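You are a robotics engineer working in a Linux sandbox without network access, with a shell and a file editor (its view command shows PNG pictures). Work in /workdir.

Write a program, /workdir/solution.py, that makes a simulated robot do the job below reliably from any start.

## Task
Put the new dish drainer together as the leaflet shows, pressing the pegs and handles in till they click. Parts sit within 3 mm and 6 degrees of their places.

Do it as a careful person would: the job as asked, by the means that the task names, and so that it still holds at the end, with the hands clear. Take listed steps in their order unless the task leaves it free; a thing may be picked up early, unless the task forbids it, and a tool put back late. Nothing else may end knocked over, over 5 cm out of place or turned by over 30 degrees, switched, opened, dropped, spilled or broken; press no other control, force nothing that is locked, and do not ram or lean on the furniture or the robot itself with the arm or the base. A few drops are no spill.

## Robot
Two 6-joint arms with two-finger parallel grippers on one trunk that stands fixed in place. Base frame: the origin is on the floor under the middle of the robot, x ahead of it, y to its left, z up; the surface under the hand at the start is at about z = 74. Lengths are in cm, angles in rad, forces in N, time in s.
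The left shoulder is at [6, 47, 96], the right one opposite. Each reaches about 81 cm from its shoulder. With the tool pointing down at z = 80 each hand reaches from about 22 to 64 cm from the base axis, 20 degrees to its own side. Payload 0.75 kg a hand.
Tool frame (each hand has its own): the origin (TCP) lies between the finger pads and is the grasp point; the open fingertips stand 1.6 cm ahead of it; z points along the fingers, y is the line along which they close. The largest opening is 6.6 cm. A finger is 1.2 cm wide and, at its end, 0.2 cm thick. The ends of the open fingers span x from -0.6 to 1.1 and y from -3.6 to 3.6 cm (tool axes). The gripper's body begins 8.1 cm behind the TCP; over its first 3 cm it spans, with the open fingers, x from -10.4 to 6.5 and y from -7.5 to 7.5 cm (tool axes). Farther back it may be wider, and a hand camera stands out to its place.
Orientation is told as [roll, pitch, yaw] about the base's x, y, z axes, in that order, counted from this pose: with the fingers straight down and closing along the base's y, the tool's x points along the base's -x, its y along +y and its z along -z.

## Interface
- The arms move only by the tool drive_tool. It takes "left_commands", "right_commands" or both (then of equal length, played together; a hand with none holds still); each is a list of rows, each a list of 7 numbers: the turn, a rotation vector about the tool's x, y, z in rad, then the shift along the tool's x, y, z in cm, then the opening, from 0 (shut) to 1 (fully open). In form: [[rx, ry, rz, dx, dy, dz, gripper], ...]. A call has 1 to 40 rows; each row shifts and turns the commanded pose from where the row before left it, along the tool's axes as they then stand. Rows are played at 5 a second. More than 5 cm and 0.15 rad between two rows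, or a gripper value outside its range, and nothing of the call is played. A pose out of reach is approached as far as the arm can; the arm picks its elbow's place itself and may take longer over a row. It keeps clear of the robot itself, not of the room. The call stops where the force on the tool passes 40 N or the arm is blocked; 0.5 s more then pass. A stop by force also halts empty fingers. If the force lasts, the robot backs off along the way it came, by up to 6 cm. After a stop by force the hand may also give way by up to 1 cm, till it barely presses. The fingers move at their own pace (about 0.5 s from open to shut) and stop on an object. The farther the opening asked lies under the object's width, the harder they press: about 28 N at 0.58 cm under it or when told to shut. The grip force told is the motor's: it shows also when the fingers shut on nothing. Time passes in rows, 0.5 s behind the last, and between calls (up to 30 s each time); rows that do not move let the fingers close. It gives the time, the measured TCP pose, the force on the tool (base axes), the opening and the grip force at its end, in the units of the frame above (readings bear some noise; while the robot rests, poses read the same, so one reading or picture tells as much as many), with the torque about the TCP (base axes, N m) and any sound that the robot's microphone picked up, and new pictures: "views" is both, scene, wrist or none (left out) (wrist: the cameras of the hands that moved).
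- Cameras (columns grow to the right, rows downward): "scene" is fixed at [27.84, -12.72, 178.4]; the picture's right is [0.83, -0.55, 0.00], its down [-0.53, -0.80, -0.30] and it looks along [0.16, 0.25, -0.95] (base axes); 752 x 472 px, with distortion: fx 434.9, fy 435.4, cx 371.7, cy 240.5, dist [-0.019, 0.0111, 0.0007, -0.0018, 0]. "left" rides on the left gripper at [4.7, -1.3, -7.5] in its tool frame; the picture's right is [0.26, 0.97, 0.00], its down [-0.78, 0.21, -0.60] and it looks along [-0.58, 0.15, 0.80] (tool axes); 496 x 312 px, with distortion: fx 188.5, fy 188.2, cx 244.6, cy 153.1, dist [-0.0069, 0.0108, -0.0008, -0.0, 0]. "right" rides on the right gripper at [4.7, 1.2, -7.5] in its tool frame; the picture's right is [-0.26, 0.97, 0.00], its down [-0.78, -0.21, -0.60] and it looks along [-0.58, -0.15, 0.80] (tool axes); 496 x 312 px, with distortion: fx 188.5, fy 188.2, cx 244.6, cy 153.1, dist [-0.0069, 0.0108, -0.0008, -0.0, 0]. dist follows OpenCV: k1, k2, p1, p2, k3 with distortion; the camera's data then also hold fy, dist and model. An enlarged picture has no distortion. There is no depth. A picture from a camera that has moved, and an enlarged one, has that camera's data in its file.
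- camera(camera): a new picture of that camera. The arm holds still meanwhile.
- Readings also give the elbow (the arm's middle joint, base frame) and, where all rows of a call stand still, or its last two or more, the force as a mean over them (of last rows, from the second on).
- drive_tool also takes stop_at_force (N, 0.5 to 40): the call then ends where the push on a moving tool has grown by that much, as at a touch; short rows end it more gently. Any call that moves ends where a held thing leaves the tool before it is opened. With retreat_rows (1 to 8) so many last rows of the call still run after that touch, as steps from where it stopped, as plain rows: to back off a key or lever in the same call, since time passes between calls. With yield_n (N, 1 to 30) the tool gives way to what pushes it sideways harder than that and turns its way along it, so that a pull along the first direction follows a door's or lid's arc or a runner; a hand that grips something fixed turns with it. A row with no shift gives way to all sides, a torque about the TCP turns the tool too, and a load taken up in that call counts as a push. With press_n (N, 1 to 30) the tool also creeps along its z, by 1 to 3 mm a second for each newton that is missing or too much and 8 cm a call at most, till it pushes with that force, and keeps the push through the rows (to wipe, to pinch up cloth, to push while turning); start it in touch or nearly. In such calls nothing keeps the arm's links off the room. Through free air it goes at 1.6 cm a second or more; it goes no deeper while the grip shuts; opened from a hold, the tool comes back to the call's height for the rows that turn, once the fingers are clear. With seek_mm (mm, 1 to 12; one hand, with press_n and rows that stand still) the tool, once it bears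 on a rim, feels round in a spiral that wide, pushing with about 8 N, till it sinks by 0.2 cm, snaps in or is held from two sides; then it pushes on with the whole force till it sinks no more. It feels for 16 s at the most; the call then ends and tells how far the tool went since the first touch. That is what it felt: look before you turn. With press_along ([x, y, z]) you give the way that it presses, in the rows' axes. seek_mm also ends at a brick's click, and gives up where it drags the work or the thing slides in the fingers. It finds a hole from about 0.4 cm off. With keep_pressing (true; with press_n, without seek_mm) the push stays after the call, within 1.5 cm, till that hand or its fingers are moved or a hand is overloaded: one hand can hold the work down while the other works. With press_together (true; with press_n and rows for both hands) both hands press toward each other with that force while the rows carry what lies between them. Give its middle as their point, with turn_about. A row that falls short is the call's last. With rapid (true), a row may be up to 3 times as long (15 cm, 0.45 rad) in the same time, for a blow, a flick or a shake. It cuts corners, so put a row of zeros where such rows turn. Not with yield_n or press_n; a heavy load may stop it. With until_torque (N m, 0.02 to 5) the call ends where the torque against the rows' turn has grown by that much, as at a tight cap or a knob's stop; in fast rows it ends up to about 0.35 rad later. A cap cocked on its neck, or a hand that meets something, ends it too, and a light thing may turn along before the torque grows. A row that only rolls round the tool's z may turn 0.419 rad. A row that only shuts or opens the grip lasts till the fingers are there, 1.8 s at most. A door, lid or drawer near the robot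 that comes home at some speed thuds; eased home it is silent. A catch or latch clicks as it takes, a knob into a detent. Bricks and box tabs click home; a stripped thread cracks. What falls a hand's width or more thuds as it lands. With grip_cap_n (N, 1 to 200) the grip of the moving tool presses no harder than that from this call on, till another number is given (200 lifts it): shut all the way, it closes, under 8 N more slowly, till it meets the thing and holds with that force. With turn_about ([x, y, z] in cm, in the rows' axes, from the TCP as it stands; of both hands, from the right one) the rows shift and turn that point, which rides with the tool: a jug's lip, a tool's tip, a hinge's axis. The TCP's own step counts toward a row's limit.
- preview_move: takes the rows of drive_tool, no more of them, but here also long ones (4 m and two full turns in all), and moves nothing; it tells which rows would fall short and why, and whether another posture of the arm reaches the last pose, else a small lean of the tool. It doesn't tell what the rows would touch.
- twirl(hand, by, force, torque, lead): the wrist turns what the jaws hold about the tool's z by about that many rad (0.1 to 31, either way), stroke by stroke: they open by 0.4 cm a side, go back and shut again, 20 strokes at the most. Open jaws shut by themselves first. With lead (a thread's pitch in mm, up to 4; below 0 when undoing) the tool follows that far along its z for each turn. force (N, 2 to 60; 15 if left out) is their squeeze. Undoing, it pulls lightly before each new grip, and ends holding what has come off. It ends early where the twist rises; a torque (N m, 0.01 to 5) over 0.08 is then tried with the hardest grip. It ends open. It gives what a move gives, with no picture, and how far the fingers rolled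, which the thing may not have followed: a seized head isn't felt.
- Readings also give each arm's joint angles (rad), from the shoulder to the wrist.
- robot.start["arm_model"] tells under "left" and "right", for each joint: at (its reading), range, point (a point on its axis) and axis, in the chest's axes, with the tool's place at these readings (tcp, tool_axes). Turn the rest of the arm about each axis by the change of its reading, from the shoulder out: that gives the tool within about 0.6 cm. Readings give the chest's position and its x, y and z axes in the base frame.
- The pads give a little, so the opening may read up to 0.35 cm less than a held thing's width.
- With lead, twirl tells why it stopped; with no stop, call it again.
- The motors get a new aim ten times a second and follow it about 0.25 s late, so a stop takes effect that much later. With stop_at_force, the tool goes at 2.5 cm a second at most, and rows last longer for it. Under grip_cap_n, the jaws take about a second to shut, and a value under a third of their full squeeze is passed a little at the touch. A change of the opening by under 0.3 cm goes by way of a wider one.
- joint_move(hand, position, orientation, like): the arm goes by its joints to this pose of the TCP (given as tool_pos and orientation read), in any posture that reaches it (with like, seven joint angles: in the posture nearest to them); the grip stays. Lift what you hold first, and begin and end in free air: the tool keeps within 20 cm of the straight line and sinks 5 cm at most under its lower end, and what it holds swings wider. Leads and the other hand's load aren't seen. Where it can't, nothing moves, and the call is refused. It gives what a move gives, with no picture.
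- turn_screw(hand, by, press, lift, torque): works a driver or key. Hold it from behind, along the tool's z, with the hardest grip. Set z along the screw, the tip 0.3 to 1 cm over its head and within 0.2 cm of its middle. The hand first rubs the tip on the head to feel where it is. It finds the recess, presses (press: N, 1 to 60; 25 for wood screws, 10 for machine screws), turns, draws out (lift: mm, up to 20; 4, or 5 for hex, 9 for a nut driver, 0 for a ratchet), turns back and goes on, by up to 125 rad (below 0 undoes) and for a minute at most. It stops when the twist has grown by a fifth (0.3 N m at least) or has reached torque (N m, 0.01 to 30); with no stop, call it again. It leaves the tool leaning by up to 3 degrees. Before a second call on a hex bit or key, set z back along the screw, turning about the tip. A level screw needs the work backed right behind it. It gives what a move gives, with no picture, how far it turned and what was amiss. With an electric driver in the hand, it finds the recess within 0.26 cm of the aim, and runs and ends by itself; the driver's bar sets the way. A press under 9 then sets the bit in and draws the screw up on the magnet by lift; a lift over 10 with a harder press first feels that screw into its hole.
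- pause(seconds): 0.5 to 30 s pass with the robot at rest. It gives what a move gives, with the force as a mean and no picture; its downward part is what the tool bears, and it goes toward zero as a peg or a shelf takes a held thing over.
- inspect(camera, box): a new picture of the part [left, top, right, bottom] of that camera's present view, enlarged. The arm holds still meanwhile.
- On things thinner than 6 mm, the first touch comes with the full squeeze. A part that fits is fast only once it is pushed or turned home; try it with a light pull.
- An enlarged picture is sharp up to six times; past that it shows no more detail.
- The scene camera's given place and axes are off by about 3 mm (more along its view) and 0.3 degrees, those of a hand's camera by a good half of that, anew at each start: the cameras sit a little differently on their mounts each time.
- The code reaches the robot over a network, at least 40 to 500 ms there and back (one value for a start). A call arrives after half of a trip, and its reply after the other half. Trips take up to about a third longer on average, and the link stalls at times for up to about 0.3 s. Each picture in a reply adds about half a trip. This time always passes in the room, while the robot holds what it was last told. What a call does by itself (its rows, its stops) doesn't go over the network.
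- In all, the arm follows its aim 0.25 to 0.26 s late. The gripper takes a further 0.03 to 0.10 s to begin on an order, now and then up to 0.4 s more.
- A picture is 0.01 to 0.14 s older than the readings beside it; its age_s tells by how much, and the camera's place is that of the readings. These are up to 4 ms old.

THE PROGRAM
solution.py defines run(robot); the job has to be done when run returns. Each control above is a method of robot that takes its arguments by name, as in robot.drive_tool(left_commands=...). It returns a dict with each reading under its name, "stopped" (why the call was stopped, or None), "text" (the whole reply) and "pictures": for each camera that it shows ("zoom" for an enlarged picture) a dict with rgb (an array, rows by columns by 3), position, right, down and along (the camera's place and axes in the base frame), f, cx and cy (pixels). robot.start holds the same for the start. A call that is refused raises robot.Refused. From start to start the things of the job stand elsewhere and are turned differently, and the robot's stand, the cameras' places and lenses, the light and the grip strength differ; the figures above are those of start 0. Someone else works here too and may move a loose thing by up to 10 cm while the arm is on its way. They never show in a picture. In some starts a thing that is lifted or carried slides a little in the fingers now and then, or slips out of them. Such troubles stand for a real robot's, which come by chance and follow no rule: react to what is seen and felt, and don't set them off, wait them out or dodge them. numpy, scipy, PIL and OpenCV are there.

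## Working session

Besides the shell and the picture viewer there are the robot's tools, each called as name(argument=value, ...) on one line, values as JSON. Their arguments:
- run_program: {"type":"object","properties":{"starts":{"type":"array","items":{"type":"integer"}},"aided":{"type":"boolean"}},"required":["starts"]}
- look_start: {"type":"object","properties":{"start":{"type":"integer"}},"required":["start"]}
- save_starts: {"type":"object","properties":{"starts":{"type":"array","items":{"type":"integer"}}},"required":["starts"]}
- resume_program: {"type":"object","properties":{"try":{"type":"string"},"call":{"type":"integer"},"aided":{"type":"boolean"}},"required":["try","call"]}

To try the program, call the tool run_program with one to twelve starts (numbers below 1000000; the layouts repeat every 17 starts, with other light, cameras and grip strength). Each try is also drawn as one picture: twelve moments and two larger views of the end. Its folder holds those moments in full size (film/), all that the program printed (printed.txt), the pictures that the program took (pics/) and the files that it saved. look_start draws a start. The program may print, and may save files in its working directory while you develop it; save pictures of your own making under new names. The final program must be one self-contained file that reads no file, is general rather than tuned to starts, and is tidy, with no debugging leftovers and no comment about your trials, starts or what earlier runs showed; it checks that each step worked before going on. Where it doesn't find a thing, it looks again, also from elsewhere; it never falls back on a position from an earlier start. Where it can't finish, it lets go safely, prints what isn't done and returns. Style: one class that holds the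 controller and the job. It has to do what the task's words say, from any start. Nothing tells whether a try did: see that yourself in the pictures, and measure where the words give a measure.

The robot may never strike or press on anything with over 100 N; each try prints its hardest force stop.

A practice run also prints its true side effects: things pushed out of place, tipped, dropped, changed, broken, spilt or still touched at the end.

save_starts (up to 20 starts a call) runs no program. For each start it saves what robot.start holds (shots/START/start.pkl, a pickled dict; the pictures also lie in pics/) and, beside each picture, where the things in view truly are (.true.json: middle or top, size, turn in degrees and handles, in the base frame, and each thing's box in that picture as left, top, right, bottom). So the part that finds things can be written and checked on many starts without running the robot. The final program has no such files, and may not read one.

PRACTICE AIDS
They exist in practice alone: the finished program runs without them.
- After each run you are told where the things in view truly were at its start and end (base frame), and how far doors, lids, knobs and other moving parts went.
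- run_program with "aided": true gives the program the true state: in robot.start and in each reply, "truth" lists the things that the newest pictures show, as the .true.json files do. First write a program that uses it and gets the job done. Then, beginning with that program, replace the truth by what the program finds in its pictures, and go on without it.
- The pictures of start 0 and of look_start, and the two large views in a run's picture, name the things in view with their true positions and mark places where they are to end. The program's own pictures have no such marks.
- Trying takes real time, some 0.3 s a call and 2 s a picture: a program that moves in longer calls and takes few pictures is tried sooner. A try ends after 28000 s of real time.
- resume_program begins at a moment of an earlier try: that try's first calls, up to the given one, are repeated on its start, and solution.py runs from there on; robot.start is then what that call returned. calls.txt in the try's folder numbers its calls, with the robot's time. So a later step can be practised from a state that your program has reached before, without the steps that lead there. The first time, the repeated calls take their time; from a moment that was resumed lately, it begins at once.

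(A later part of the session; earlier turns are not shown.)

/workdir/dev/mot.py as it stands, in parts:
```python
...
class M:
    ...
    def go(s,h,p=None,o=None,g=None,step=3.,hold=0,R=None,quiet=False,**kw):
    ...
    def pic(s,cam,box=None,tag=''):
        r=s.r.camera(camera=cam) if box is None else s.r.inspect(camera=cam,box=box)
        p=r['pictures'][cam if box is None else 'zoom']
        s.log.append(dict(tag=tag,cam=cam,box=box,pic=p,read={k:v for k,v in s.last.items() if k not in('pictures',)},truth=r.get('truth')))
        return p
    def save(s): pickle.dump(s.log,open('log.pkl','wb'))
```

run_program(starts=[7], aided=true)

```text
start 7: the program ran to its end; ended at 64 s after 74 calls; force stops 0; side effects: none; picture: runs/005_start7/film.png
truly, at the start (base frame, cm): drainer base middle [54.2, 14.2, 75.2], turned -89.0 degrees; tall plate hoop middle [59.2, 51.9, 79.1], turned -94.0 degrees; tall plate hoop middle [44.7, 46.0, 79.1], turned -94.0 degrees; tall plate hoop middle [58.2, 38.0, 79.1], turned -94.0 degrees; low plate hoop middle [45.3, 53.0, 77.7], turned -94.0 degrees; low plate hoop middle [58.7, 44.9, 77.7], turned -94.0 degrees; low plate hoop middle [44.2, 39.0, 77.7], turned -94.0 degrees; cutlery cup middle [38.3, -33.6, 78.7], turned 113.0 degrees; cutlery cup middle [35.0, 6.0, 78.7], turned 37.0 degrees; tumbler peg middle [40.0, -9.0, 79.1], turned 90.0 degrees; tumbler peg middle [40.0, -14.0, 79.1], turned 90.0 degrees; tumbler peg middle [40.0, -19.0, 79.1], turned 90.0 degrees; tumbler peg middle [40.0, -24.0, 79.1], turned 90.0 degrees; drainer handle middle [56.5, -18.5, 77.6], turned -90.0 degrees; drainer handle middle [56.5, -24.5, 77.6], turned -90.0 degrees; hoop packing tray middle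 [51.7, 45.5, 74.8], turned -94.0 degrees
truly, at the end (base frame, cm): drainer base middle [54.2, 14.2, 75.2], turned -89.0 degrees; tall plate hoop middle [59.2, 51.9, 79.1], turned -94.0 degrees; tall plate hoop middle [44.7, 46.0, 79.1], turned -94.0 degrees; tall plate hoop middle [58.2, 38.0, 79.1], turned -94.0 degrees; low plate hoop middle [45.3, 53.0, 77.7], turned -94.0 degrees; low plate hoop middle [58.7, 44.9, 77.7], turned -94.0 degrees; low plate hoop middle [44.2, 39.0, 77.7], turned -94.0 degrees; cutlery cup middle [38.3, -33.6, 78.7], turned 113.0 degrees; cutlery cup middle [35.0, 6.0, 78.7], turned 37.0 degrees; tumbler peg middle [40.0, -9.0, 79.1], turned 90.0 degrees; tumbler peg middle [40.0, -14.0, 79.1], turned 90.0 degrees; tumbler peg middle [40.0, -19.0, 79.1], turned 90.0 degrees; tumbler peg middle [40.0, -24.0, 79.1], turned 90.0 degrees; drainer handle middle [56.5, -18.5, 77.6], turned -90.0 degrees; drainer handle middle [56.5, -24.5, 77.6], turned -90.0 degrees; hoop packing tray middle [51.7, 45.5, 74.8], turned -94.0 degrees
 90.1] [0. 0. 0.] err [ 0.03  0.26 -0.55] [ 0.002  0.009 -0.   ] F [-0.5, 0.8, -1.1] op 0.96 0.0 None
left t 41.4 cmd [54.  20.  90.2] [0. 0. 0.] err [-0.06  0.31 -0.59] [0.004 0.012 0.002] F [-3.4, 1.9, -2.0] op 0.96 0.0 None
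left t 42.2 cmd [54.  20.  90.3] [0. 0. 0.] err [-0.05  0.3  -0.68] [ 0.004  0.012 -0.   ] F [-3.8, 1.3, -1.4] op 0.96 0.3 None
left t 43.0 cmd [54.  20.  90.4] [0. 0. 0.] err [ 0.01  0.26 -0.52] [0.004 0.01  0.002] F [-3.7, 2.2, -1.4] op 0.96 0.1 None
left t 43.8 cmd [54.  20.  90.5] [0. 0. 0.] err [-0.01  0.21 -0.59] [0.004 0.01  0.002] F [-1.6, 1.5, -1.7] op 0.96 0.0 None
left t 44.6 cmd [54.  20.  90.6] [0. 0. 0.] err [-0.11  0.24 -0.69] [ 0.005  0.016 -0.   ] F [-2.5, 3.0, -1.3] op 0.96 0.0 None
left t 45.3 cmd [54.  20.  90.7] [0. 0. 0.] err [-0.08  0.23 -0.66] [0.005 0.013 0.002] F [-4.4, 2.2, -2.0] op 0.96 0.0 None
left t 46.1 cmd [54.  20.  90.8] [0. 0. 0.] err [-0.02  0.19 -0.66] [0.003 0.013 0.002] F [-3.6, 2.2, -2.0] op 0.96 0.0 None
left t 46.9 cmd [54.  20.  90.7] [0. 0. 0.] err [-0.01  0.19 -0.54] [ 0.003  0.011 -0.   ] F [1.6, -0.3, 0.6] op 0.96 0.0 None
left t 47.7 cmd [54.  20.  90.6] [0. 0. 0.] err [ 0.    0.18 -0.42] [ 0.003  0.011 -0.   ] F [-4.7, 1.7, -0.8] op 0.96 0.1 None
left t 48.5 cmd [54.  20.  90.5] [0. 0. 0.] err [ 0.01  0.17 -0.32] [ 0.003  0.011 -0.   ] F [-3.4, 2.2, -0.5] op 0.96 0.1 None
left t 49.3 cmd [54.  20.  90.4] [0. 0. 0.] err [ 0.03  0.16 -0.21] [ 0.002  0.009 -0.   ] F [-2.3, 1.9, 0.2] op 0.96 0.0 None
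left t 50.1 cmd [54.  20.  90.3] [0. 0. 0.] err [ 0.03  0.15 -0.11] [ 0.002  0.009 -0.   ] F [-3.0, 0.8, -0.5] op 0.96 0.1 None
left t 50.9 cmd [54.  20.  90.2] [0. 0. 0.] err [0.05 0.15 0.01] [ 0.002  0.009 -0.   ] F [-3.0, 1.8, -0.5] op 0.96 0.0 None
left t 51.6 cmd [54.  20.  90.1] [0. 0. 0.] err [0.07 0.13 0.11] [ 0.002  0.007 -0.   ] F [-2.7, 1.4, -1.0] op 0.96 0.1 None
left t 52.4 cmd [54. 20. 90.] [0. 0. 0.] err [0.19 0.04 0.2 ] [-0.002  0.     0.   ] F [0.3, -0.9, 1.3] op 0.96 0.2 None
left t 53.8 cmd [46. 15. 84.] [0. 0. 0.] err [-0.2   0.08 -0.87] [ 0.017  0.022 -0.005] F [6.6, -4.5, -1.5] op 6.62 0.0 None
left t 57.5 cmd [52. 26. 84.] [ 0.    0.   -1.57] err [-0.26  0.06 -1.01] [0.009 0.025 0.006] F [1.2, -0.4, -1.7] op 6.62 0.1 None
left t 61.3 cmd [50. 20. 95.] [0. 0. 0.] err [-0.03  0.09 -1.2 ] [ 0.016  0.028 -0.002] F [3.6, -1.8, -1.2] op 6.62 0.1 None
left t 63.7 cmd [44.7 46.  92. ] [0. 0. 0.] err [-0.03  0.   -0.12] [-0.007  0.019  0.   ] F [4.6, 0.5, -0.3] op 2.59 0.2 None
```

```bash
cd /workdir/runs/005_start7; cut -c1-200 printed.txt | head -75; python3 -c "
import pickle,cv2,numpy as np
L=pickle.load(open('log.pkl','rb'))
for i,l in enumerate(L): print(i,l['tag'],l['cam'],l['box'],l['pic']['rgb'].shape,l['pic']['f'],l['pic']['cx'],l['pic']['cy'],l['pic']['position'])
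im=lambda i:cv2.resize(L[i]['pic']['rgb'][:,:,::-1],(752,472))
cv2.imwrite('a.png',np.vstack([np.hstack([im(2),im(3)]),np.hstack([im(4),im(5)])]))
cv2.imwrite('b.png',np.vstack([np.hstack([im(7),im(8)]),np.hstack([im(10),im(11)]),np.hstack([im(12),im(14)])]))
"
```

```text
right t 3.2 cmd [ 30. -40. 105.] [0. 0. 0.] err [ 0.13  0.08 -0.38] [ 0.016  0.005 -0.002] F [3.9, 1.2, 0.6] op 6.61 0.1 None
time: 3.2
left_tool_pos: [34.27, 28.49, 98.68]
left_orientation: [0.005, 0.01, -0.002]
left_force: [-0.7, 0.0, 1.1]
left_wrist_torque: [0.1, 0.09, 0.01]
left_opening: 6.59
left_grip_force: 0.0
left_joint angles: [0.579, -0.031, 0.0, 1.855, 0.0, 1.33, 0.576]
left_elbow: [10.27, 44.36, 126.23]
right_tool_pos: [30.13, -39.92, 104.62]
right_orientation: [0.016, 0.005, -0.002]
right_force: [3.9, 1.2, 0.6]
right_wrist_torque: [-0.02, -0.11, 0.01]
right_opening: 6.61
right_grip_force: 0.1
right_joint angles: [0.272, -0.353, 0.0, 1.977, 0.016, 1.518, 0.272]
right_elbow: [1.44, -48.45, 126.37]
right joints allow a turn about the tool's z of: [2.793, -3.316]
chest position: [-0.01, -0.01, 95.98]
chest axes: [[1.0, 0.0, 0.0], [0.0, 1.0, 0.0], [0.0, 0.0, 1.0]]
left t 5.2 cmd [ 30.  45. 105.] [0. 0. 0.] err [ 0.53  0.05 -0.32] [-0.007  0.002  0.   ] F [4.1, 0.0, 0.5] op 6.59 0.0 None
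left t 8.9 cmd [ 50.  20. 100.] [0. 0. 0.] err [-0.07  0.35  0.25] [-0.003  0.002 -0.002] F [-6.1, 3.9, -2.1] op 0.96 0.0 None
left t 10.3 cmd [54. 20. 90.] [0. 0. 0.] err [-0.41 -0.04  0.14] [0.    0.009 0.   ] F [-5.9, 3.1, -0.3] op 0.96 0.1 None
left t 12.0 cmd [54. 20. 90.] [0. 0. 0.] err [-0.36 -0.06  0.16] [0.    0.005 0.   ] F [-6.6, 2.8, -0.2] op 0.96 0.2 None
left t 13.2 cmd [54. 20. 90.] [0. 0. 0.] err [-0.33 -0.07  0.14] [0.    0.005 0.   ] F [-5.7, 3.3, 0.3] op 0.96 0.1 None
left t 14.4 cmd [54. 20. 90.] [0. 0. 0.] err [-0.31 -0.07  0.14] [-0.002  0.005  0.   ] F [-4.5, 2.7, 0.1] op 0.96 0.0 None
left t 15.2 cmd [54.1 20.  90. ] [0. 0. 0.] err [-0.15 -0.19  0.11] [-0.004  0.002 -0.002] F [-6.5, 4.3, -0.3] op 0.96 0.1 None
left t 16.0 cmd [54.2 20.  90. ] [0. 0. 0.] err [-0.24 -0.19  0.09] [-0.002  0.002 -0.002] F [-6.9, 3.2, 0.0] op 0.96 0.1 None
left t 16.7 cmd [54.3 20.  90. ] [0. 0. 0.] err [-0.25 -0.23  0.04] [-0.002  0.002 -0.002] F [-7.4, 4.7, -1.5] op 0.96 0.1 None
left t 17.5 cmd [54.4 20.  90. ] [0. 0. 0.] err [-0.18 -0.13  0.07] [-0.002  0.002 -0.002] F [-7.8, 3.5, -1.3] op 0.96 0.0 None
left t 18.3 cmd [54.5 20.  90. ] [0. 0. 0.] err [-0.15 -0.19  0.13] [-0.004  0.002  0.   ] F [-7.4, 3.8, -0.7] op 0.96 0.0 None
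left t 19.1 cmd [54.6 20.  90. ] [0. 0. 0.] err [-0.11 -0.12  0.12] [-0.004  0.     0.   ] F [-7.4, 3.5, -0.8] op 0.96 0.0 None
left t 19.9 cmd [54.7 20.  90. ] [0. 0. 0.] err [-0.14 -0.07  0.18] [-0.004  0.     0.   ] F [-6.8, 4.1, -1.4] op 0.96 0.0 None
left t 20.7 cmd [54.8 20.  90. ] [0. 0. 0.] err [-0.11 -0.12  0.09] [-0.002  0.002  0.   ] F [-7.9, 4.1, -1.0] op 0.96 0.2 None
left t 21.5 cmd [54.7 20.  90. ] [0. 0. 0.] err [-0.   -0.12  0.1 ] [-0.002  0.002  0.   ] F [-2.0, 1.0, 0.0] op 0.96 0.0 None
left t 22.3 cmd [54.6 20.  90. ] [0. 0. 0.] err [ 0.02 -0.11 -0.03] [0.    0.006 0.   ] F [2.9, -2.2, 1.5] op 0.96 0.1 None
left t 23.1 cmd [54.5 20.  90. ] [0. 0. 0.] err [ 0.07 -0.05 -0.27] [ 0.002  0.007 -0.   ] F [4.5, -3.0, 1.5] op 0.96 0.1 None
left t 24.0 cmd [54.4 20.  90. ] [0. 0. 0.] err [-0.    0.04 -0.72] [ 0.005  0.014 -0.   ] F [6.9, -3.4, 0.6] op 0.96 0.1 None
left t 24.7 cmd [54.3 20.  90. ] [0. 0. 0.] err [ 0.06  0.05 -0.83] [ 0.005  0.016 -0.   ] F [7.2, -4.4, 0.6] op 0.96 0.2 None
left t 25.5 cmd [54.2 20.  90. ] [0. 0. 0.] err [ 0.01  0.15 -1.11] [ 0.009  0.021 -0.   ] F [9.0, -5.4, -0.8] op 0.96 0.1 None
left t 26.4 cmd [54.1 20.  90. ] [0. 0. 0.] err [-0.01  0.22 -1.24] [0.01  0.025 0.002] F [10.0, -5.8, -0.1] op 0.96 0.0 None
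left t 27.2 cmd [54. 20. 90.] [0. 0. 0.] err [ 0.01  0.19 -1.27] [0.01  0.025 0.002] F [9.1, -5.1, -1.4] op 0.96 0.0 None
left t 28.0 cmd [54.  20.1 90. ] [0. 0. 0.] err [ 0.01  0.09 -1.26] [ 0.01   0.025 -0.   ] F [8.4, -5.3, -0.6] op 0.96 0.1 None
left t 28.8 cmd [54.  20.2 90. ] [0. 0. 0.] err [ 0.   -0.   -1.28] [ 0.01   0.025 -0.   ] F [9.2, -5.1, -0.3] op 0.96 0.1 None
left t 29.6 cmd [54.  20.3 90. ] [0. 0. 0.] err [-0.05 -0.08 -1.33] [ 0.01   0.025 -0.   ] F [9.6, -4.9, 0.0] op 0.96 0.0 None
left t 30.4 cmd [54.  20.4 90. ] [0. 0. 0.] err [-0.11 -0.16 -1.26] [ 0.01   0.023 -0.   ] F [9.0, -5.2, -0.4] op 0.96 0.0 None
left t 31.2 cmd [54.  20.5 90. ] [0. 0. 0.] err [-0.04 -0.13 -1.22] [ 0.01   0.023 -0.   ] F [8.2, -4.8, -0.4] op 0.96 0.1 None
left t 32.0 cmd [54.  20.6 90. ] [0. 0. 0.] err [-0.08 -0.19 -1.34] [ 0.01   0.023 -0.   ] F [9.8, -5.0, -0.3] op 0.96 0.0 None
left t 32.8 cmd [54.  20.7 90. ] [0. 0. 0.] err [-0.11 -0.15 -1.28] [ 0.01   0.023 -0.   ] F [9.7, -5.0, -0.5] op 0.96 0.0 None
left t 33.5 cmd [54.  20.8 90. ] [0. 0. 0.] err [-0.18 -0.08 -1.32] [ 0.01   0.025 -0.   ] F [9.7, -5.5, -0.6] op 0.96 0.0 None
left t 34.3 cmd [54.  20.7 90. ] [0. 0. 0.] err [-0.13  0.01 -1.16] [ 0.009  0.023 -0.   ] F [-1.4, 0.9, -1.2] op 0.96 0.0 None
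left t 35.1 cmd [54.  20.6 90. ] [0. 0. 0.] err [-0.11  0.1  -1.12] [ 0.009  0.021 -0.001] F [0.9, -0.7, -1.5] op 0.96 0.0 None
left t 35.9 cmd [54.  20.5 90. ] [0. 0. 0.] err [-0.08  0.17 -1.05] [ 0.007  0.019 -0.001] F [-1.8, 0.8, -2.2] op 0.96 0.1 None
left t 36.7 cmd [54.  20.4 90. ] [0. 0. 0.] err [-0.07  0.27 -1.02] [ 0.007  0.019 -0.001] F [-2.1, 1.2, -1.6] op 0.96 0.0 None
left t 37.5 cmd [54.  20.3 90. ] [0. 0. 0.] err [ 0.03  0.21 -0.71] [0.003 0.012 0.002] F [-3.1, 2.3, -1.6] op 0.96 0.1 None
left t 38.2 cmd [54.  20.2 90. ] [0. 0. 0.] err [ 0.04  0.3  -0.69] [0.003 0.012 0.002] F [-3.9, 1.4, -0.9] op 0.96 0.0 None
left t 39.0 cmd [54.  20.1 90. ] [0. 0. 0.] err [ 0.07  0.21 -0.49] [ 0.002  0.009 -0.   ] F [-5.2, 2.8, -1.0] op 0.96 0.1 None
left t 39.8 cmd [54. 20. 90.] [0. 0. 0.] err [ 0.02  0.27 -0.46] [0.002 0.009 0.002] F [-5.0, 3.3, -0.9] op 0.96 0.0 None
left t 40.6 cmd [54.  20.  90.1] [0. 0. 0.] err [ 0.03  0.26 -0.55] [ 0.002  0.009 -0.   ] F [-0.5, 0.8, -1.1] op 0.96 0.0 None
left t 41.4 cmd [54.  20.  90.2] [0. 0. 0.] err [-0.06  0.31 -0.59] [0.004 0.012 0.002] F [-3.4, 1.9, -2.0] op 0.96 0.0 None
left t 42.2 cmd [54.  20.  90.3] [0. 0. 0.] err [-0.05  0.3  -0.68] [ 0.004  0.012 -0.   ] F [-3.8, 1.3, -1.4] op 0.96 0.3 None
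left t 43.0 cmd [54.  20.  90.4] [0. 0. 0.] err [ 0.01  0.26 -0.52] [0.004 0.01  0.002] F [-3.7, 2.2, -1.4] op 0.96 0.1 None
left t 43.8 cmd [54.  20.  90.5] [0. 0. 0.] err [-0.01  0.21 -0.59] [0.004 0.01  0.002] F [-1.6, 1.5, -1.7] op 0.96 0.0 None
left t 44.6 cmd [54.  20.  90.6] [0. 0. 0.] err [-0.11  0.24 -0.69] [ 0.005  0.016 -0.   ] F [-2.5, 3.0, -1.3] op 0.96 0.0 None
left t 45.3 cmd [54.  20.  90.7] [0. 0. 0.] err [-0.08  0.23 -0.66] [0.005 0.013 0.002] F [-4.4, 2.2, -2.0] op 0.96 0.0 None
left t 46.1 cmd [54.  20.  90.8] [0. 0. 0.] err [-0.02  0.19 -0.66] [0.003 0.013 0.002] F [-3.6, 2.2, -2.0] op 0.96 0.0 None
left t 46.9 cmd [54.  20.  90.7] [0. 0. 0.] err [-0.01  0.19 -0.54] [ 0.003  0.011 -0.   ] F [1.6, -0.3, 0.6] op 0.96 0.0 None
left t 47.7 cmd [54.  20.  90.6] [0. 0. 0.] err [ 0.    0.18 -0.42] [ 0.003  0.011 -0.   ] F [-4.7, 1.7, -0.8] op 0.96 0.1 None
left t 48.5 cmd [54.  20.  90.5] [0. 0. 0.] err [ 0.01  0.17 -0.32] [ 0.003  0.011 -0.   ] F [-3.4, 2.2, -0.5] op 0.96 0.1 None
left t 49.3 cmd [54.  20.  90.4] [0. 0. 0.] err [ 0.03  0.16 -0.21] [ 0.002  0.009 -0.   ] F [-2.3, 1.9, 0.2] op 0.96 0.0 None
left t 50.1 cmd [54.  20.  90.3] [0. 0. 0.] err [ 0.03  0.15 -0.11] [ 0.002  0.009 -0.   ] F [-3.0, 0.8, -0.5] op 0.96 0.1 None
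left t 50.9 cmd [54.  20.  90.2] [0. 0. 0.] err [0.05 0.15 0.01] [ 0.002  0.009 -0.   ] F [-3.0, 1.8, -0.5] op 0.96 0.0 None
left t 51.6 cmd [54.  20.  90.1] [0. 0. 0.] err [0.07 0.13 0.11] [ 0.002  0.007 -0.   ] F [-2.7, 1.4, -1.0] op 0.96 0.1 None
left t 52.4 cmd [54. 20. 90.] [0. 0. 0.] err [0.19 0.04 0.2 ] [-0.002  0.     0.   ] F [0.3, -0.9, 1.3] op 0.96 0.2 None
0 clear scene None (472, 752, 3) 624.7 371.7 240.5 [ 12.05  15.15 216.8 ]
1 base scene [250, 130, 440, 280] (472, 752, 3) 1964.0 459.6 347.5 [ 12.05  15.15 216.8 ]
2 basepart scene [255, 165, 345, 222] (472, 752, 3) 5172.2 969.6 624.6 [ 12.05  15.15 216.8 ]
3 basepart scene [335, 150, 425, 207] (472, 752, 3) 5164.7 306.6 748.1 [ 12.05  15.15 216.8 ]
4 basepart scene [265, 215, 355, 272] (472, 752, 3) 5172.2 886.6 210.8 [ 12.05  15.15 216.8 ]
5 basepart scene [345, 200, 435, 257] (472, 752, 3) 5164.7 224.4 334.9 [ 12.05  15.15 216.8 ]
6  left None (312, 496, 3) 188.5 244.6 153.1 [48.94 18.7  97.68]
7  left [0, 0, 496, 312] (312, 496, 3) 188.0 244.9 152.5 [48.95 18.69 97.68]
8  left [124, 0, 372, 156] (312, 496, 3) 376.5 241.1 305.6 [48.95 18.69 97.68]
9  left [200, 10, 300, 73] (312, 496, 3) 933.6 221.1 708.8 [48.95 18.69 97.68]
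10  left [0, 0, 496, 312] (312, 496, 3) 188.0 244.9 152.5 [41.22 13.71 90.72]
11  left [124, 0, 372, 156] (312, 496, 3) 376.5 241.1 305.6 [41.22 13.71 90.73]
12  left [0, 0, 496, 312] (312, 496, 3) 188.0 244.9 152.5 [50.59 30.68 90.57]
13  left [124, 0, 372, 156] (312, 496, 3) 376.5 241.1 305.6 [50.59 30.68 90.57]
14  left [0, 0, 496, 312] (312, 496, 3) 188.0 244.9 152.5 [40.06 44.79 99.5 ]
```

View /workdir/runs/005_start7/a.png

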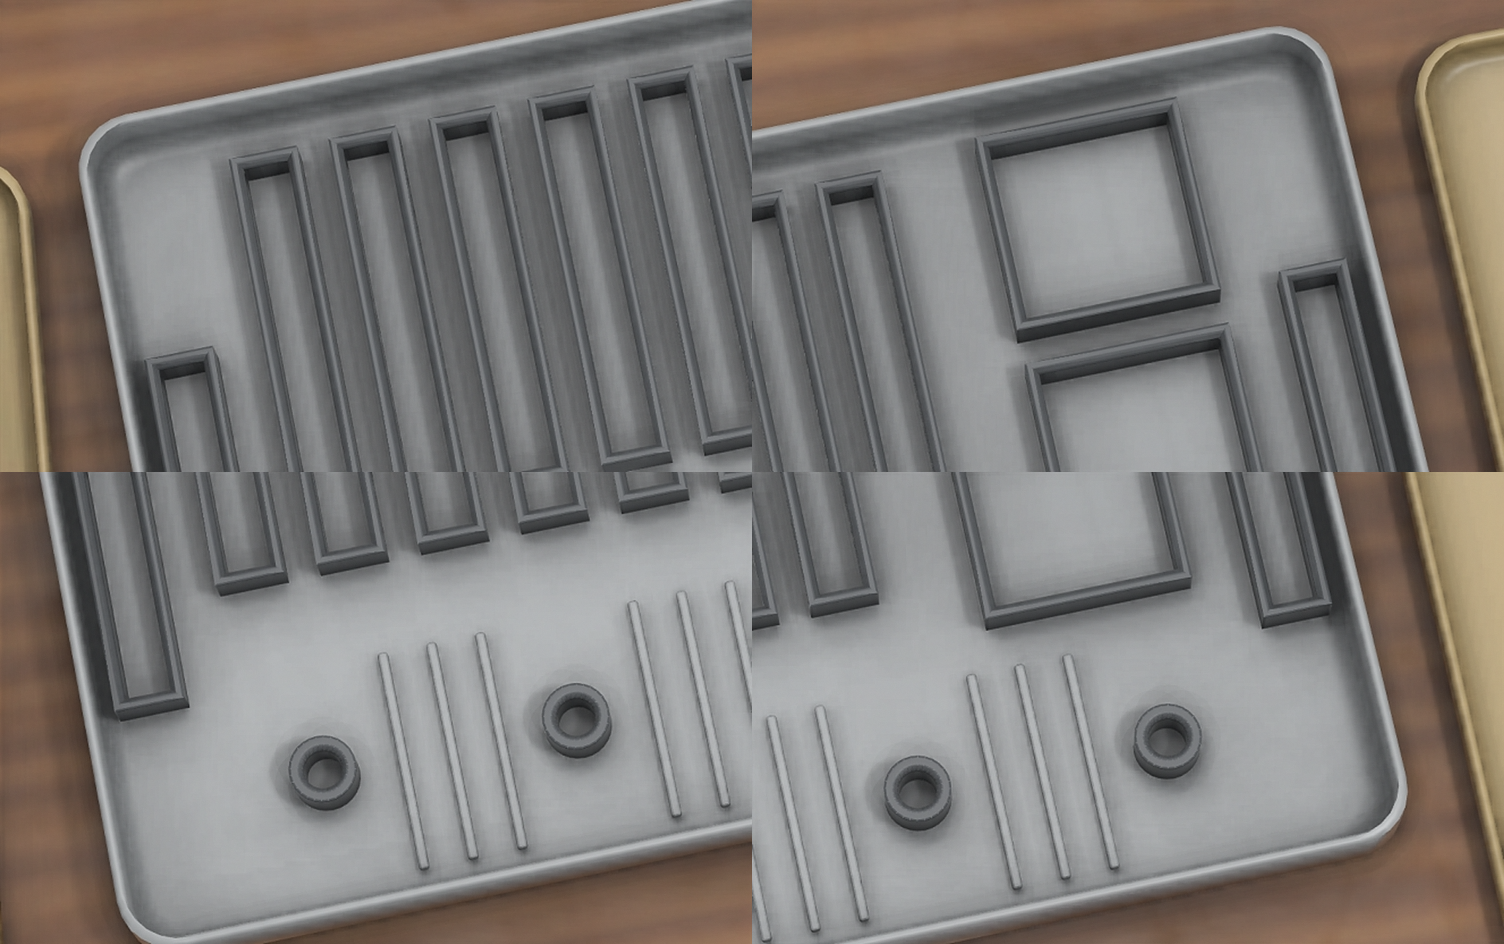

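View /workdir/runs/005_start7/b.png

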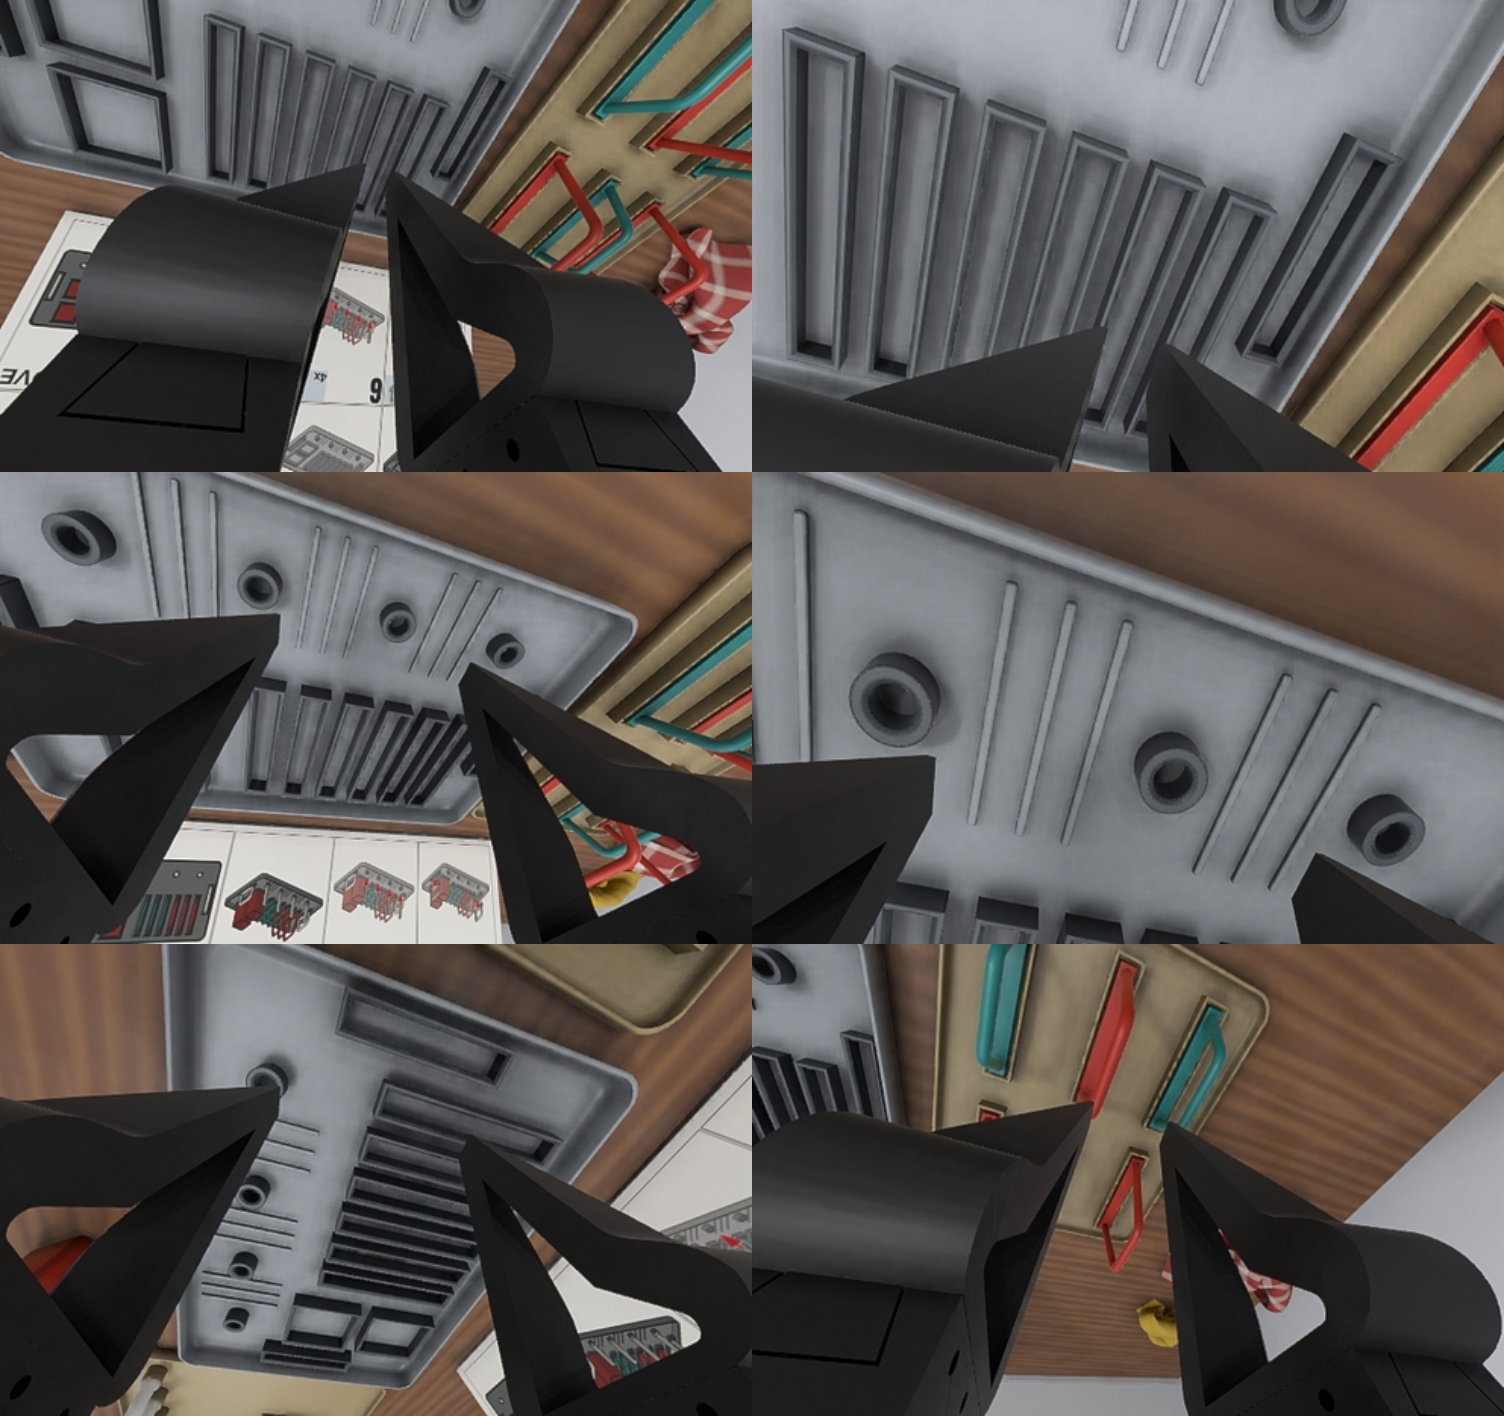

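```bash
cd /workdir; cat > dev/rect.py <<'EOF'
import pickle,cv2,numpy as np
def proj(c,P):
    d=np.asarray(P,float)-c['position']; z=d@c['along']
    return np.stack([c['cx']+c['f']*(d@c['right'])/z, c['cy']+c.get('fy',c['f'])*(d@c['down'])/z],-1)
def rect(c,o,yaw,z,ext,s):
    a=np.radians(yaw); u=np.array([np.cos(a),np.sin(a),0]); v=np.array([-np.sin(a),np.cos(a),0])
    U,V=np.meshgrid(np.arange(ext[0],ext[1],1/s),np.arange(ext[3],ext[2],-1/s))
    P=np.array([o[0],o[1],z])+U[...,None]*u+V[...,None]*v
    m=proj(c,P).astype(np.float32)
    return cv2.remap(c['rgb'],m[...,0],m[...,1],cv2.INTER_CUBIC)
def grid(im,ext,s):
    im=im.copy()
    for x in range(int(np.ceil(ext[0])),int(ext[1])+1):
        X=int(round((x-ext[0])*s)); cv2.line(im,(X,0),(X,12),(255,255,0)); cv2.putText(im,str(x),(X-6,24),0,0.4,(255,255,0))
        for y in range(int(np.ceil(ext[2])),int(ext[3])+1):
            Y=int(round((ext[3]-y)*s)); cv2.circle(im,(X,Y),1,(255,0,0),-1)
    for y in range(int(np.ceil(ext[2])),int(ext[3])+1):
        Y=int(round((ext[3]-y)*s)); cv2.putText(im,str(y),(2,Y+4),0,0.4,(255,255,0))
    return im
EOF
python3 -c "
import sys; sys.path.insert(0,'dev')
from rect import *
L=pickle.load(open('runs/005_start7/log.pkl','rb'))
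ext=[-19,19,-13,13];s=40
acc=0;w=0
for i in (2,3,4,5):
    im=rect(L[i]['pic'],[54.2,14.2],-89,75.4,ext,s).astype(float); m=(cv2.erode((im.sum(2)>0).astype(np.uint8),np.ones((7,7))))[...,None]
    acc=acc+im*m;w=w+m
im=(acc/np.maximum(w,1)).astype(np.uint8)
cv2.imwrite('a.png',grid(im,ext,s)[:,:,::-1])
"
```

```text
(no output)
```

View /workdir/a.png

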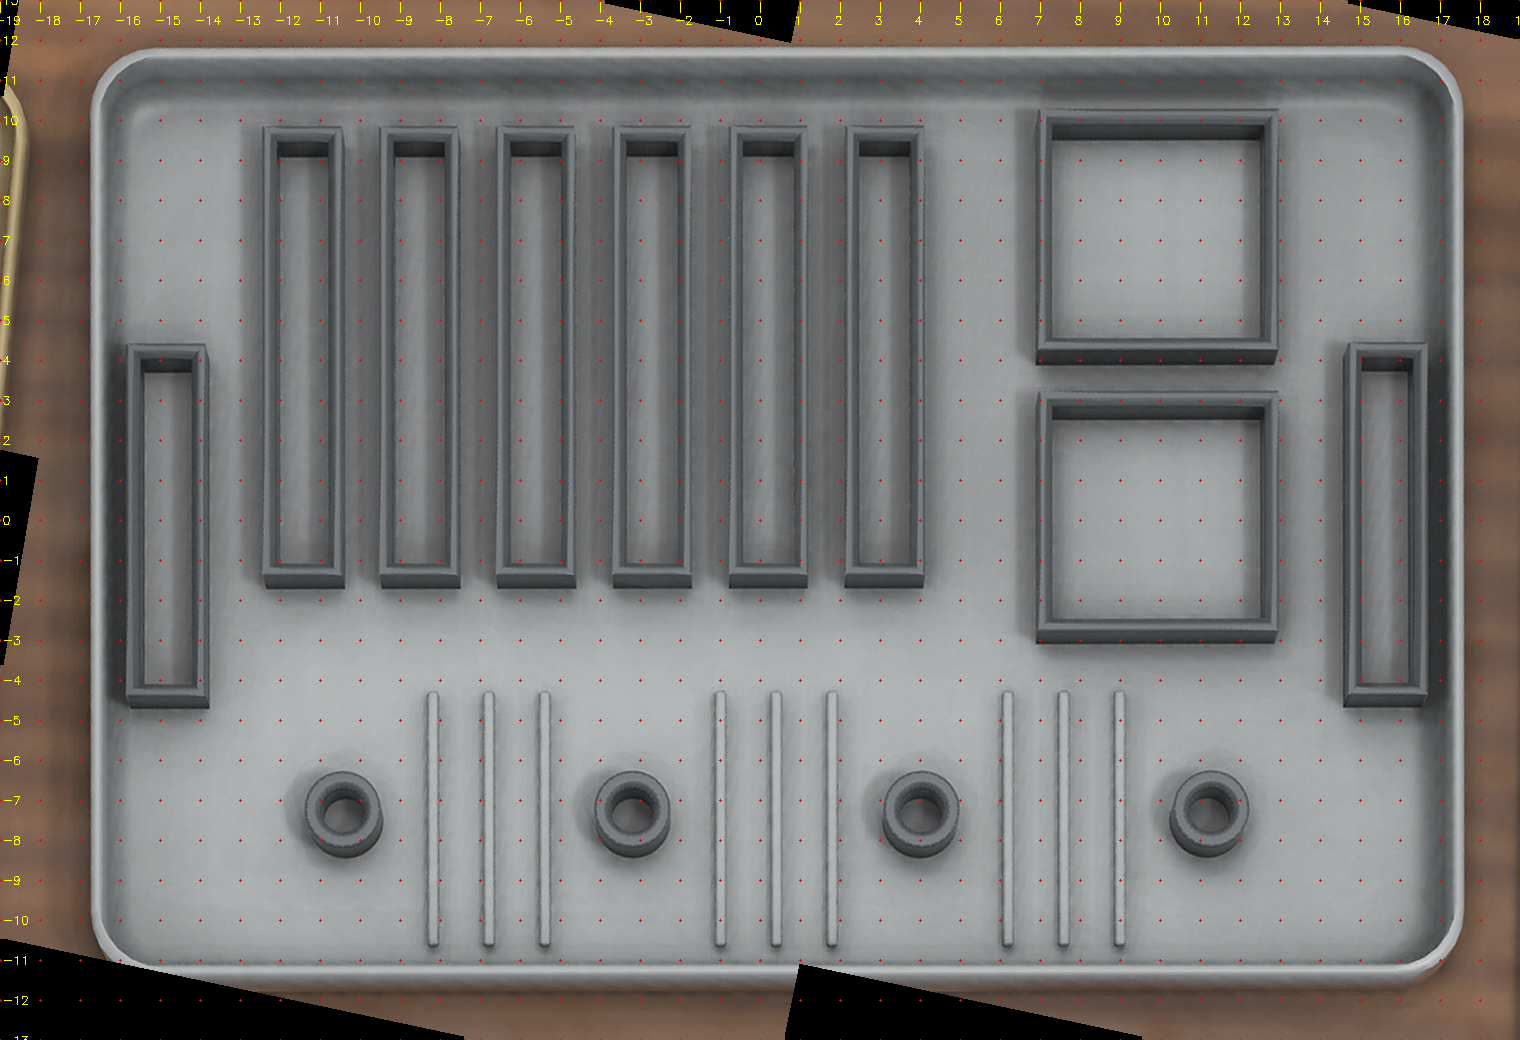

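```bash
cd /workdir; cat dev/mot.py > solution.py; cat >> solution.py <<'EOF'
def tr(m):
    m.pic('scene')
    for t in m.log[-1]['truth']:
        if 'base' in t['name'] or 'tray' in t['name']: print(t['name'],t['centre'],t['yaw'],t['tilt'])
def run(robot):
    m=M(robot)
    tr(m)
    m.go('left',[40.5,14,90],[0,0,0],g=0)
    m.pic('left',[0,0,496,312])
    m.go('left',[40.5,14,78],step=1.5)
    m.pic('left',[0,0,496,312])
    m.go('left',[40.5,14,77.2],step=0.5,stop_at_force=8)
    m.pic('left',[0,0,496,312])
    for i in range(6):
        m.go('left',m.p['left']+[-2,0,0],step=0.5)
        tr(m)
    m.go('left',m.p['left']+[1,0,15])
    m.go('left',[35,45,105])
    tr(m)
    m.save()
EOF
```

```text
(no output)
```

run_program(starts=[16], aided=true)

```text
start 16: the program ran to its end; ended at 22 s after 22 calls; force stops 0; side effects: none; picture: runs/006_start16/film.png
truly, at the start (base frame, cm): drainer base middle [49.1, 11.0, 75.2], turned -87.0 degrees; tall plate hoop middle [52.5, 48.5, 79.1], turned -90.0 degrees; tall plate hoop middle [38.5, 41.5, 79.1], turned -90.0 degrees; tall plate hoop middle [52.5, 34.5, 79.1], turned -90.0 degrees; low plate hoop middle [38.5, 48.5, 77.7], turned -90.0 degrees; low plate hoop middle [52.5, 41.5, 77.7], turned -90.0 degrees; low plate hoop middle [38.5, 34.5, 77.7], turned -90.0 degrees; cutlery cup middle [55.0, -15.0, 79.1], turned -90.0 degrees; cutlery cup middle [34.4, -39.3, 78.7], turned 34.0 degrees; tumbler peg middle [35.0, -14.0, 79.1], turned 90.0 degrees; tumbler peg middle [35.0, -19.0, 79.1], turned 90.0 degrees; tumbler peg middle [35.0, -24.0, 79.1], turned 90.0 degrees; tumbler peg middle [35.0, -29.0, 79.1], turned 90.0 degrees; drainer handle middle [51.5, -23.5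, 77.6], turned -90.0 degrees; drainer handle middle [51.5, -29.5, 77.6], turned -90.0 degrees; teal t-shirt middle [66.9, -46.8, 77.2]
truly, at the end (base frame, cm): drainer base middle [39.8, 11.5, 75.2], turned -81.0 degrees; tall plate hoop middle [52.5, 48.5, 79.1], turned -90.0 degrees; tall plate hoop middle [38.5, 41.5, 79.1], turned -90.0 degrees; tall plate hoop middle [52.5, 34.5, 79.1], turned -90.0 degrees; low plate hoop middle [38.5, 48.5, 77.7], turned -90.0 degrees; low plate hoop middle [52.5, 41.5, 77.7], turned -90.0 degrees; low plate hoop middle [38.5, 34.5, 77.7], turned -90.0 degrees; cutlery cup middle [55.0, -15.0, 79.1], turned -90.0 degrees; cutlery cup middle [34.4, -39.3, 78.7], turned 34.0 degrees; tumbler peg middle [35.0, -14.0, 79.1], turned 90.0 degrees; tumbler peg middle [35.0, -19.0, 79.1], turned 90.0 degrees; tumbler peg middle [35.0, -24.0, 79.1], turned 90.0 degrees; tumbler peg middle [35.0, -29.0, 79.1], turned 90.0 degrees; drainer handle middle [51.5, -23.5, 77.6], turned -90.0 degrees; drainer handle middle [51.5, -29.5, 77.6], turned -90.0 degrees; hoop packing tray middle [45.5, 41.5, 74.8], turned -90.0 degrees
drainer base [49.1, 11.0, 75.2] -87.0 0
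left t 2.2 cmd [40.5 14.  90. ] [0. 0. 0.] err [-0.47  0.17 -0.05] [ 0.005  0.007 -0.003] F [-3.3, 3.4, -0.6] op 0.0 17.1 None
left t 4.6 cmd [40.5 14.  78. ] [0. 0. 0.] err [ 0.07 -0.3   0.52] [-0.005 -0.004 -0.004] F [1.1, -1.4, 1.7] op 0.0 17.1 None
left t 5.9 cmd [40.5 14.  77.2] [0. 0. 0.] err [ 0.05 -0.27  0.45] [-0.001 -0.002 -0.003] F [-1.2, 1.5, 1.9] op 0.0 16.9 None
left t 7.6 cmd [38.5 14.  77.2] [0. 0. 0.] err [ 0.11  0.16 -0.75] [ 0.012  0.012 -0.   ] F [6.2, -4.4, -3.8] op 0.0 17.3 None
drainer base [49.1, 11.0, 75.2] -87.0 0
hoop packing tray [45.5, 41.5, 74.8] -90.0 0
left t 9.3 cmd [36.5 14.  77.2] [0. 0. 0.] err [ 0.3   0.22 -0.64] [0.01  0.011 0.004] F [5.8, -4.1, -2.4] op 0.0 17.3 None
drainer base [47.4, 11.3, 75.2] -86.0 0
hoop packing tray [45.5, 41.5, 74.8] -90.0 0
left t 11.0 cmd [34.5 14.  77.2] [0. 0. 0.] err [ 0.35  0.21 -0.57] [0.01  0.009 0.004] F [5.0, -4.9, -2.3] op 0.0 16.8 None
drainer base [45.6, 11.4, 75.2] -84.0 0
hoop packing tray [45.5, 41.5, 74.8] -90.0 0
left t 12.7 cmd [32.5 14.  77.2] [0. 0. 0.] err [ 0.34  0.13 -0.47] [0.012 0.007 0.003] F [4.9, -4.2, -2.7] op 0.0 17.1 None
drainer base [43.7, 11.6, 75.2] -82.0 0
hoop packing tray [45.5, 41.5, 74.8] -90.0 0
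left t 14.4 cmd [30.5 14.  77.2] [0. 0. 0.] err [ 0.33  0.15 -0.51] [0.01  0.005 0.005] F [4.7, -5.1, -1.6] op 0.0 17.3 None
drainer base [41.8, 11.6, 75.2] -82.0 0
hoop packing tray [45.5, 41.5, 74.8] -90.0 0
left t 16.1 cmd [28.5 14.  77.2] [0. 0. 0.] err [ 0.33  0.07 -0.43] [0.01  0.004 0.003] F [4.2, -4.4, -2.4] op 0.0 16.9 None
drainer base [39.9, 11.5, 75.2] -81.0 0
hoop packing tray [45.5, 41.5, 74.8] -90.0 0
left t 18.2 cmd [29.5 14.  92.2] [0. 0. 0.] err [-0.18 -0.04 -0.86] [ 0.019  0.009 -0.005] F [0.4, 0.3, -3.4] op 0.0 17.2 None
left t 21.2 cmd [ 35.  45. 105.] [0. 0. 0.] err [-0.08 -0.16 -0.57] [-0.007  0.016 -0.002] F [-0.2, 0.5, -1.7] op 0.0 17.5 None
drainer base [39.8, 11.5, 75.2] -81.0 0
hoop packing tray [45.5, 41.5, 74.8] -90.0 0
```

```bash
cd /workdir; cat > dev/top.py <<'EOF'
import sys; sys.path.insert(0,'dev')
from rect import *
import json
ims=[]
s=4
for i in range(17):
    st=pickle.load(open(f'shots/{i}/start.pkl','rb'))
    ext=[-75,80,10,100]
    im=rect(st['pictures']['scene'],[0,0],-90,74,[-70,85,10,95],s)[:,:,::-1].copy()
    px=lambda x,y:(int((-y+70)*s),int((95-x)*s))
    for y in (47,-47):
        cv2.circle(im,px(6,y),58*s,(0,255,0),1); cv2.circle(im,px(6,y),68*s,(0,255,255),1)
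    for x in range(20,91,10):
        for y in range(-80,71,10): cv2.circle(im,px(x,y),1,(255,0,0),-1)
    cv2.line(im,px(10,0),px(30,0),(255,0,0))
    cv2.putText(im,str(i),(10,30),0,1,(0,0,255),2)
    ims.append(im)
ims.append(ims[0]*0)
for k in range(2):
    cv2.imwrite(f'm{k}.png',np.vstack([np.hstack(ims[k*9+r*3:k*9+r*3+3]) for r in range(3)]))
EOF
python3 dev/top.py
```

```text
(no output)
```

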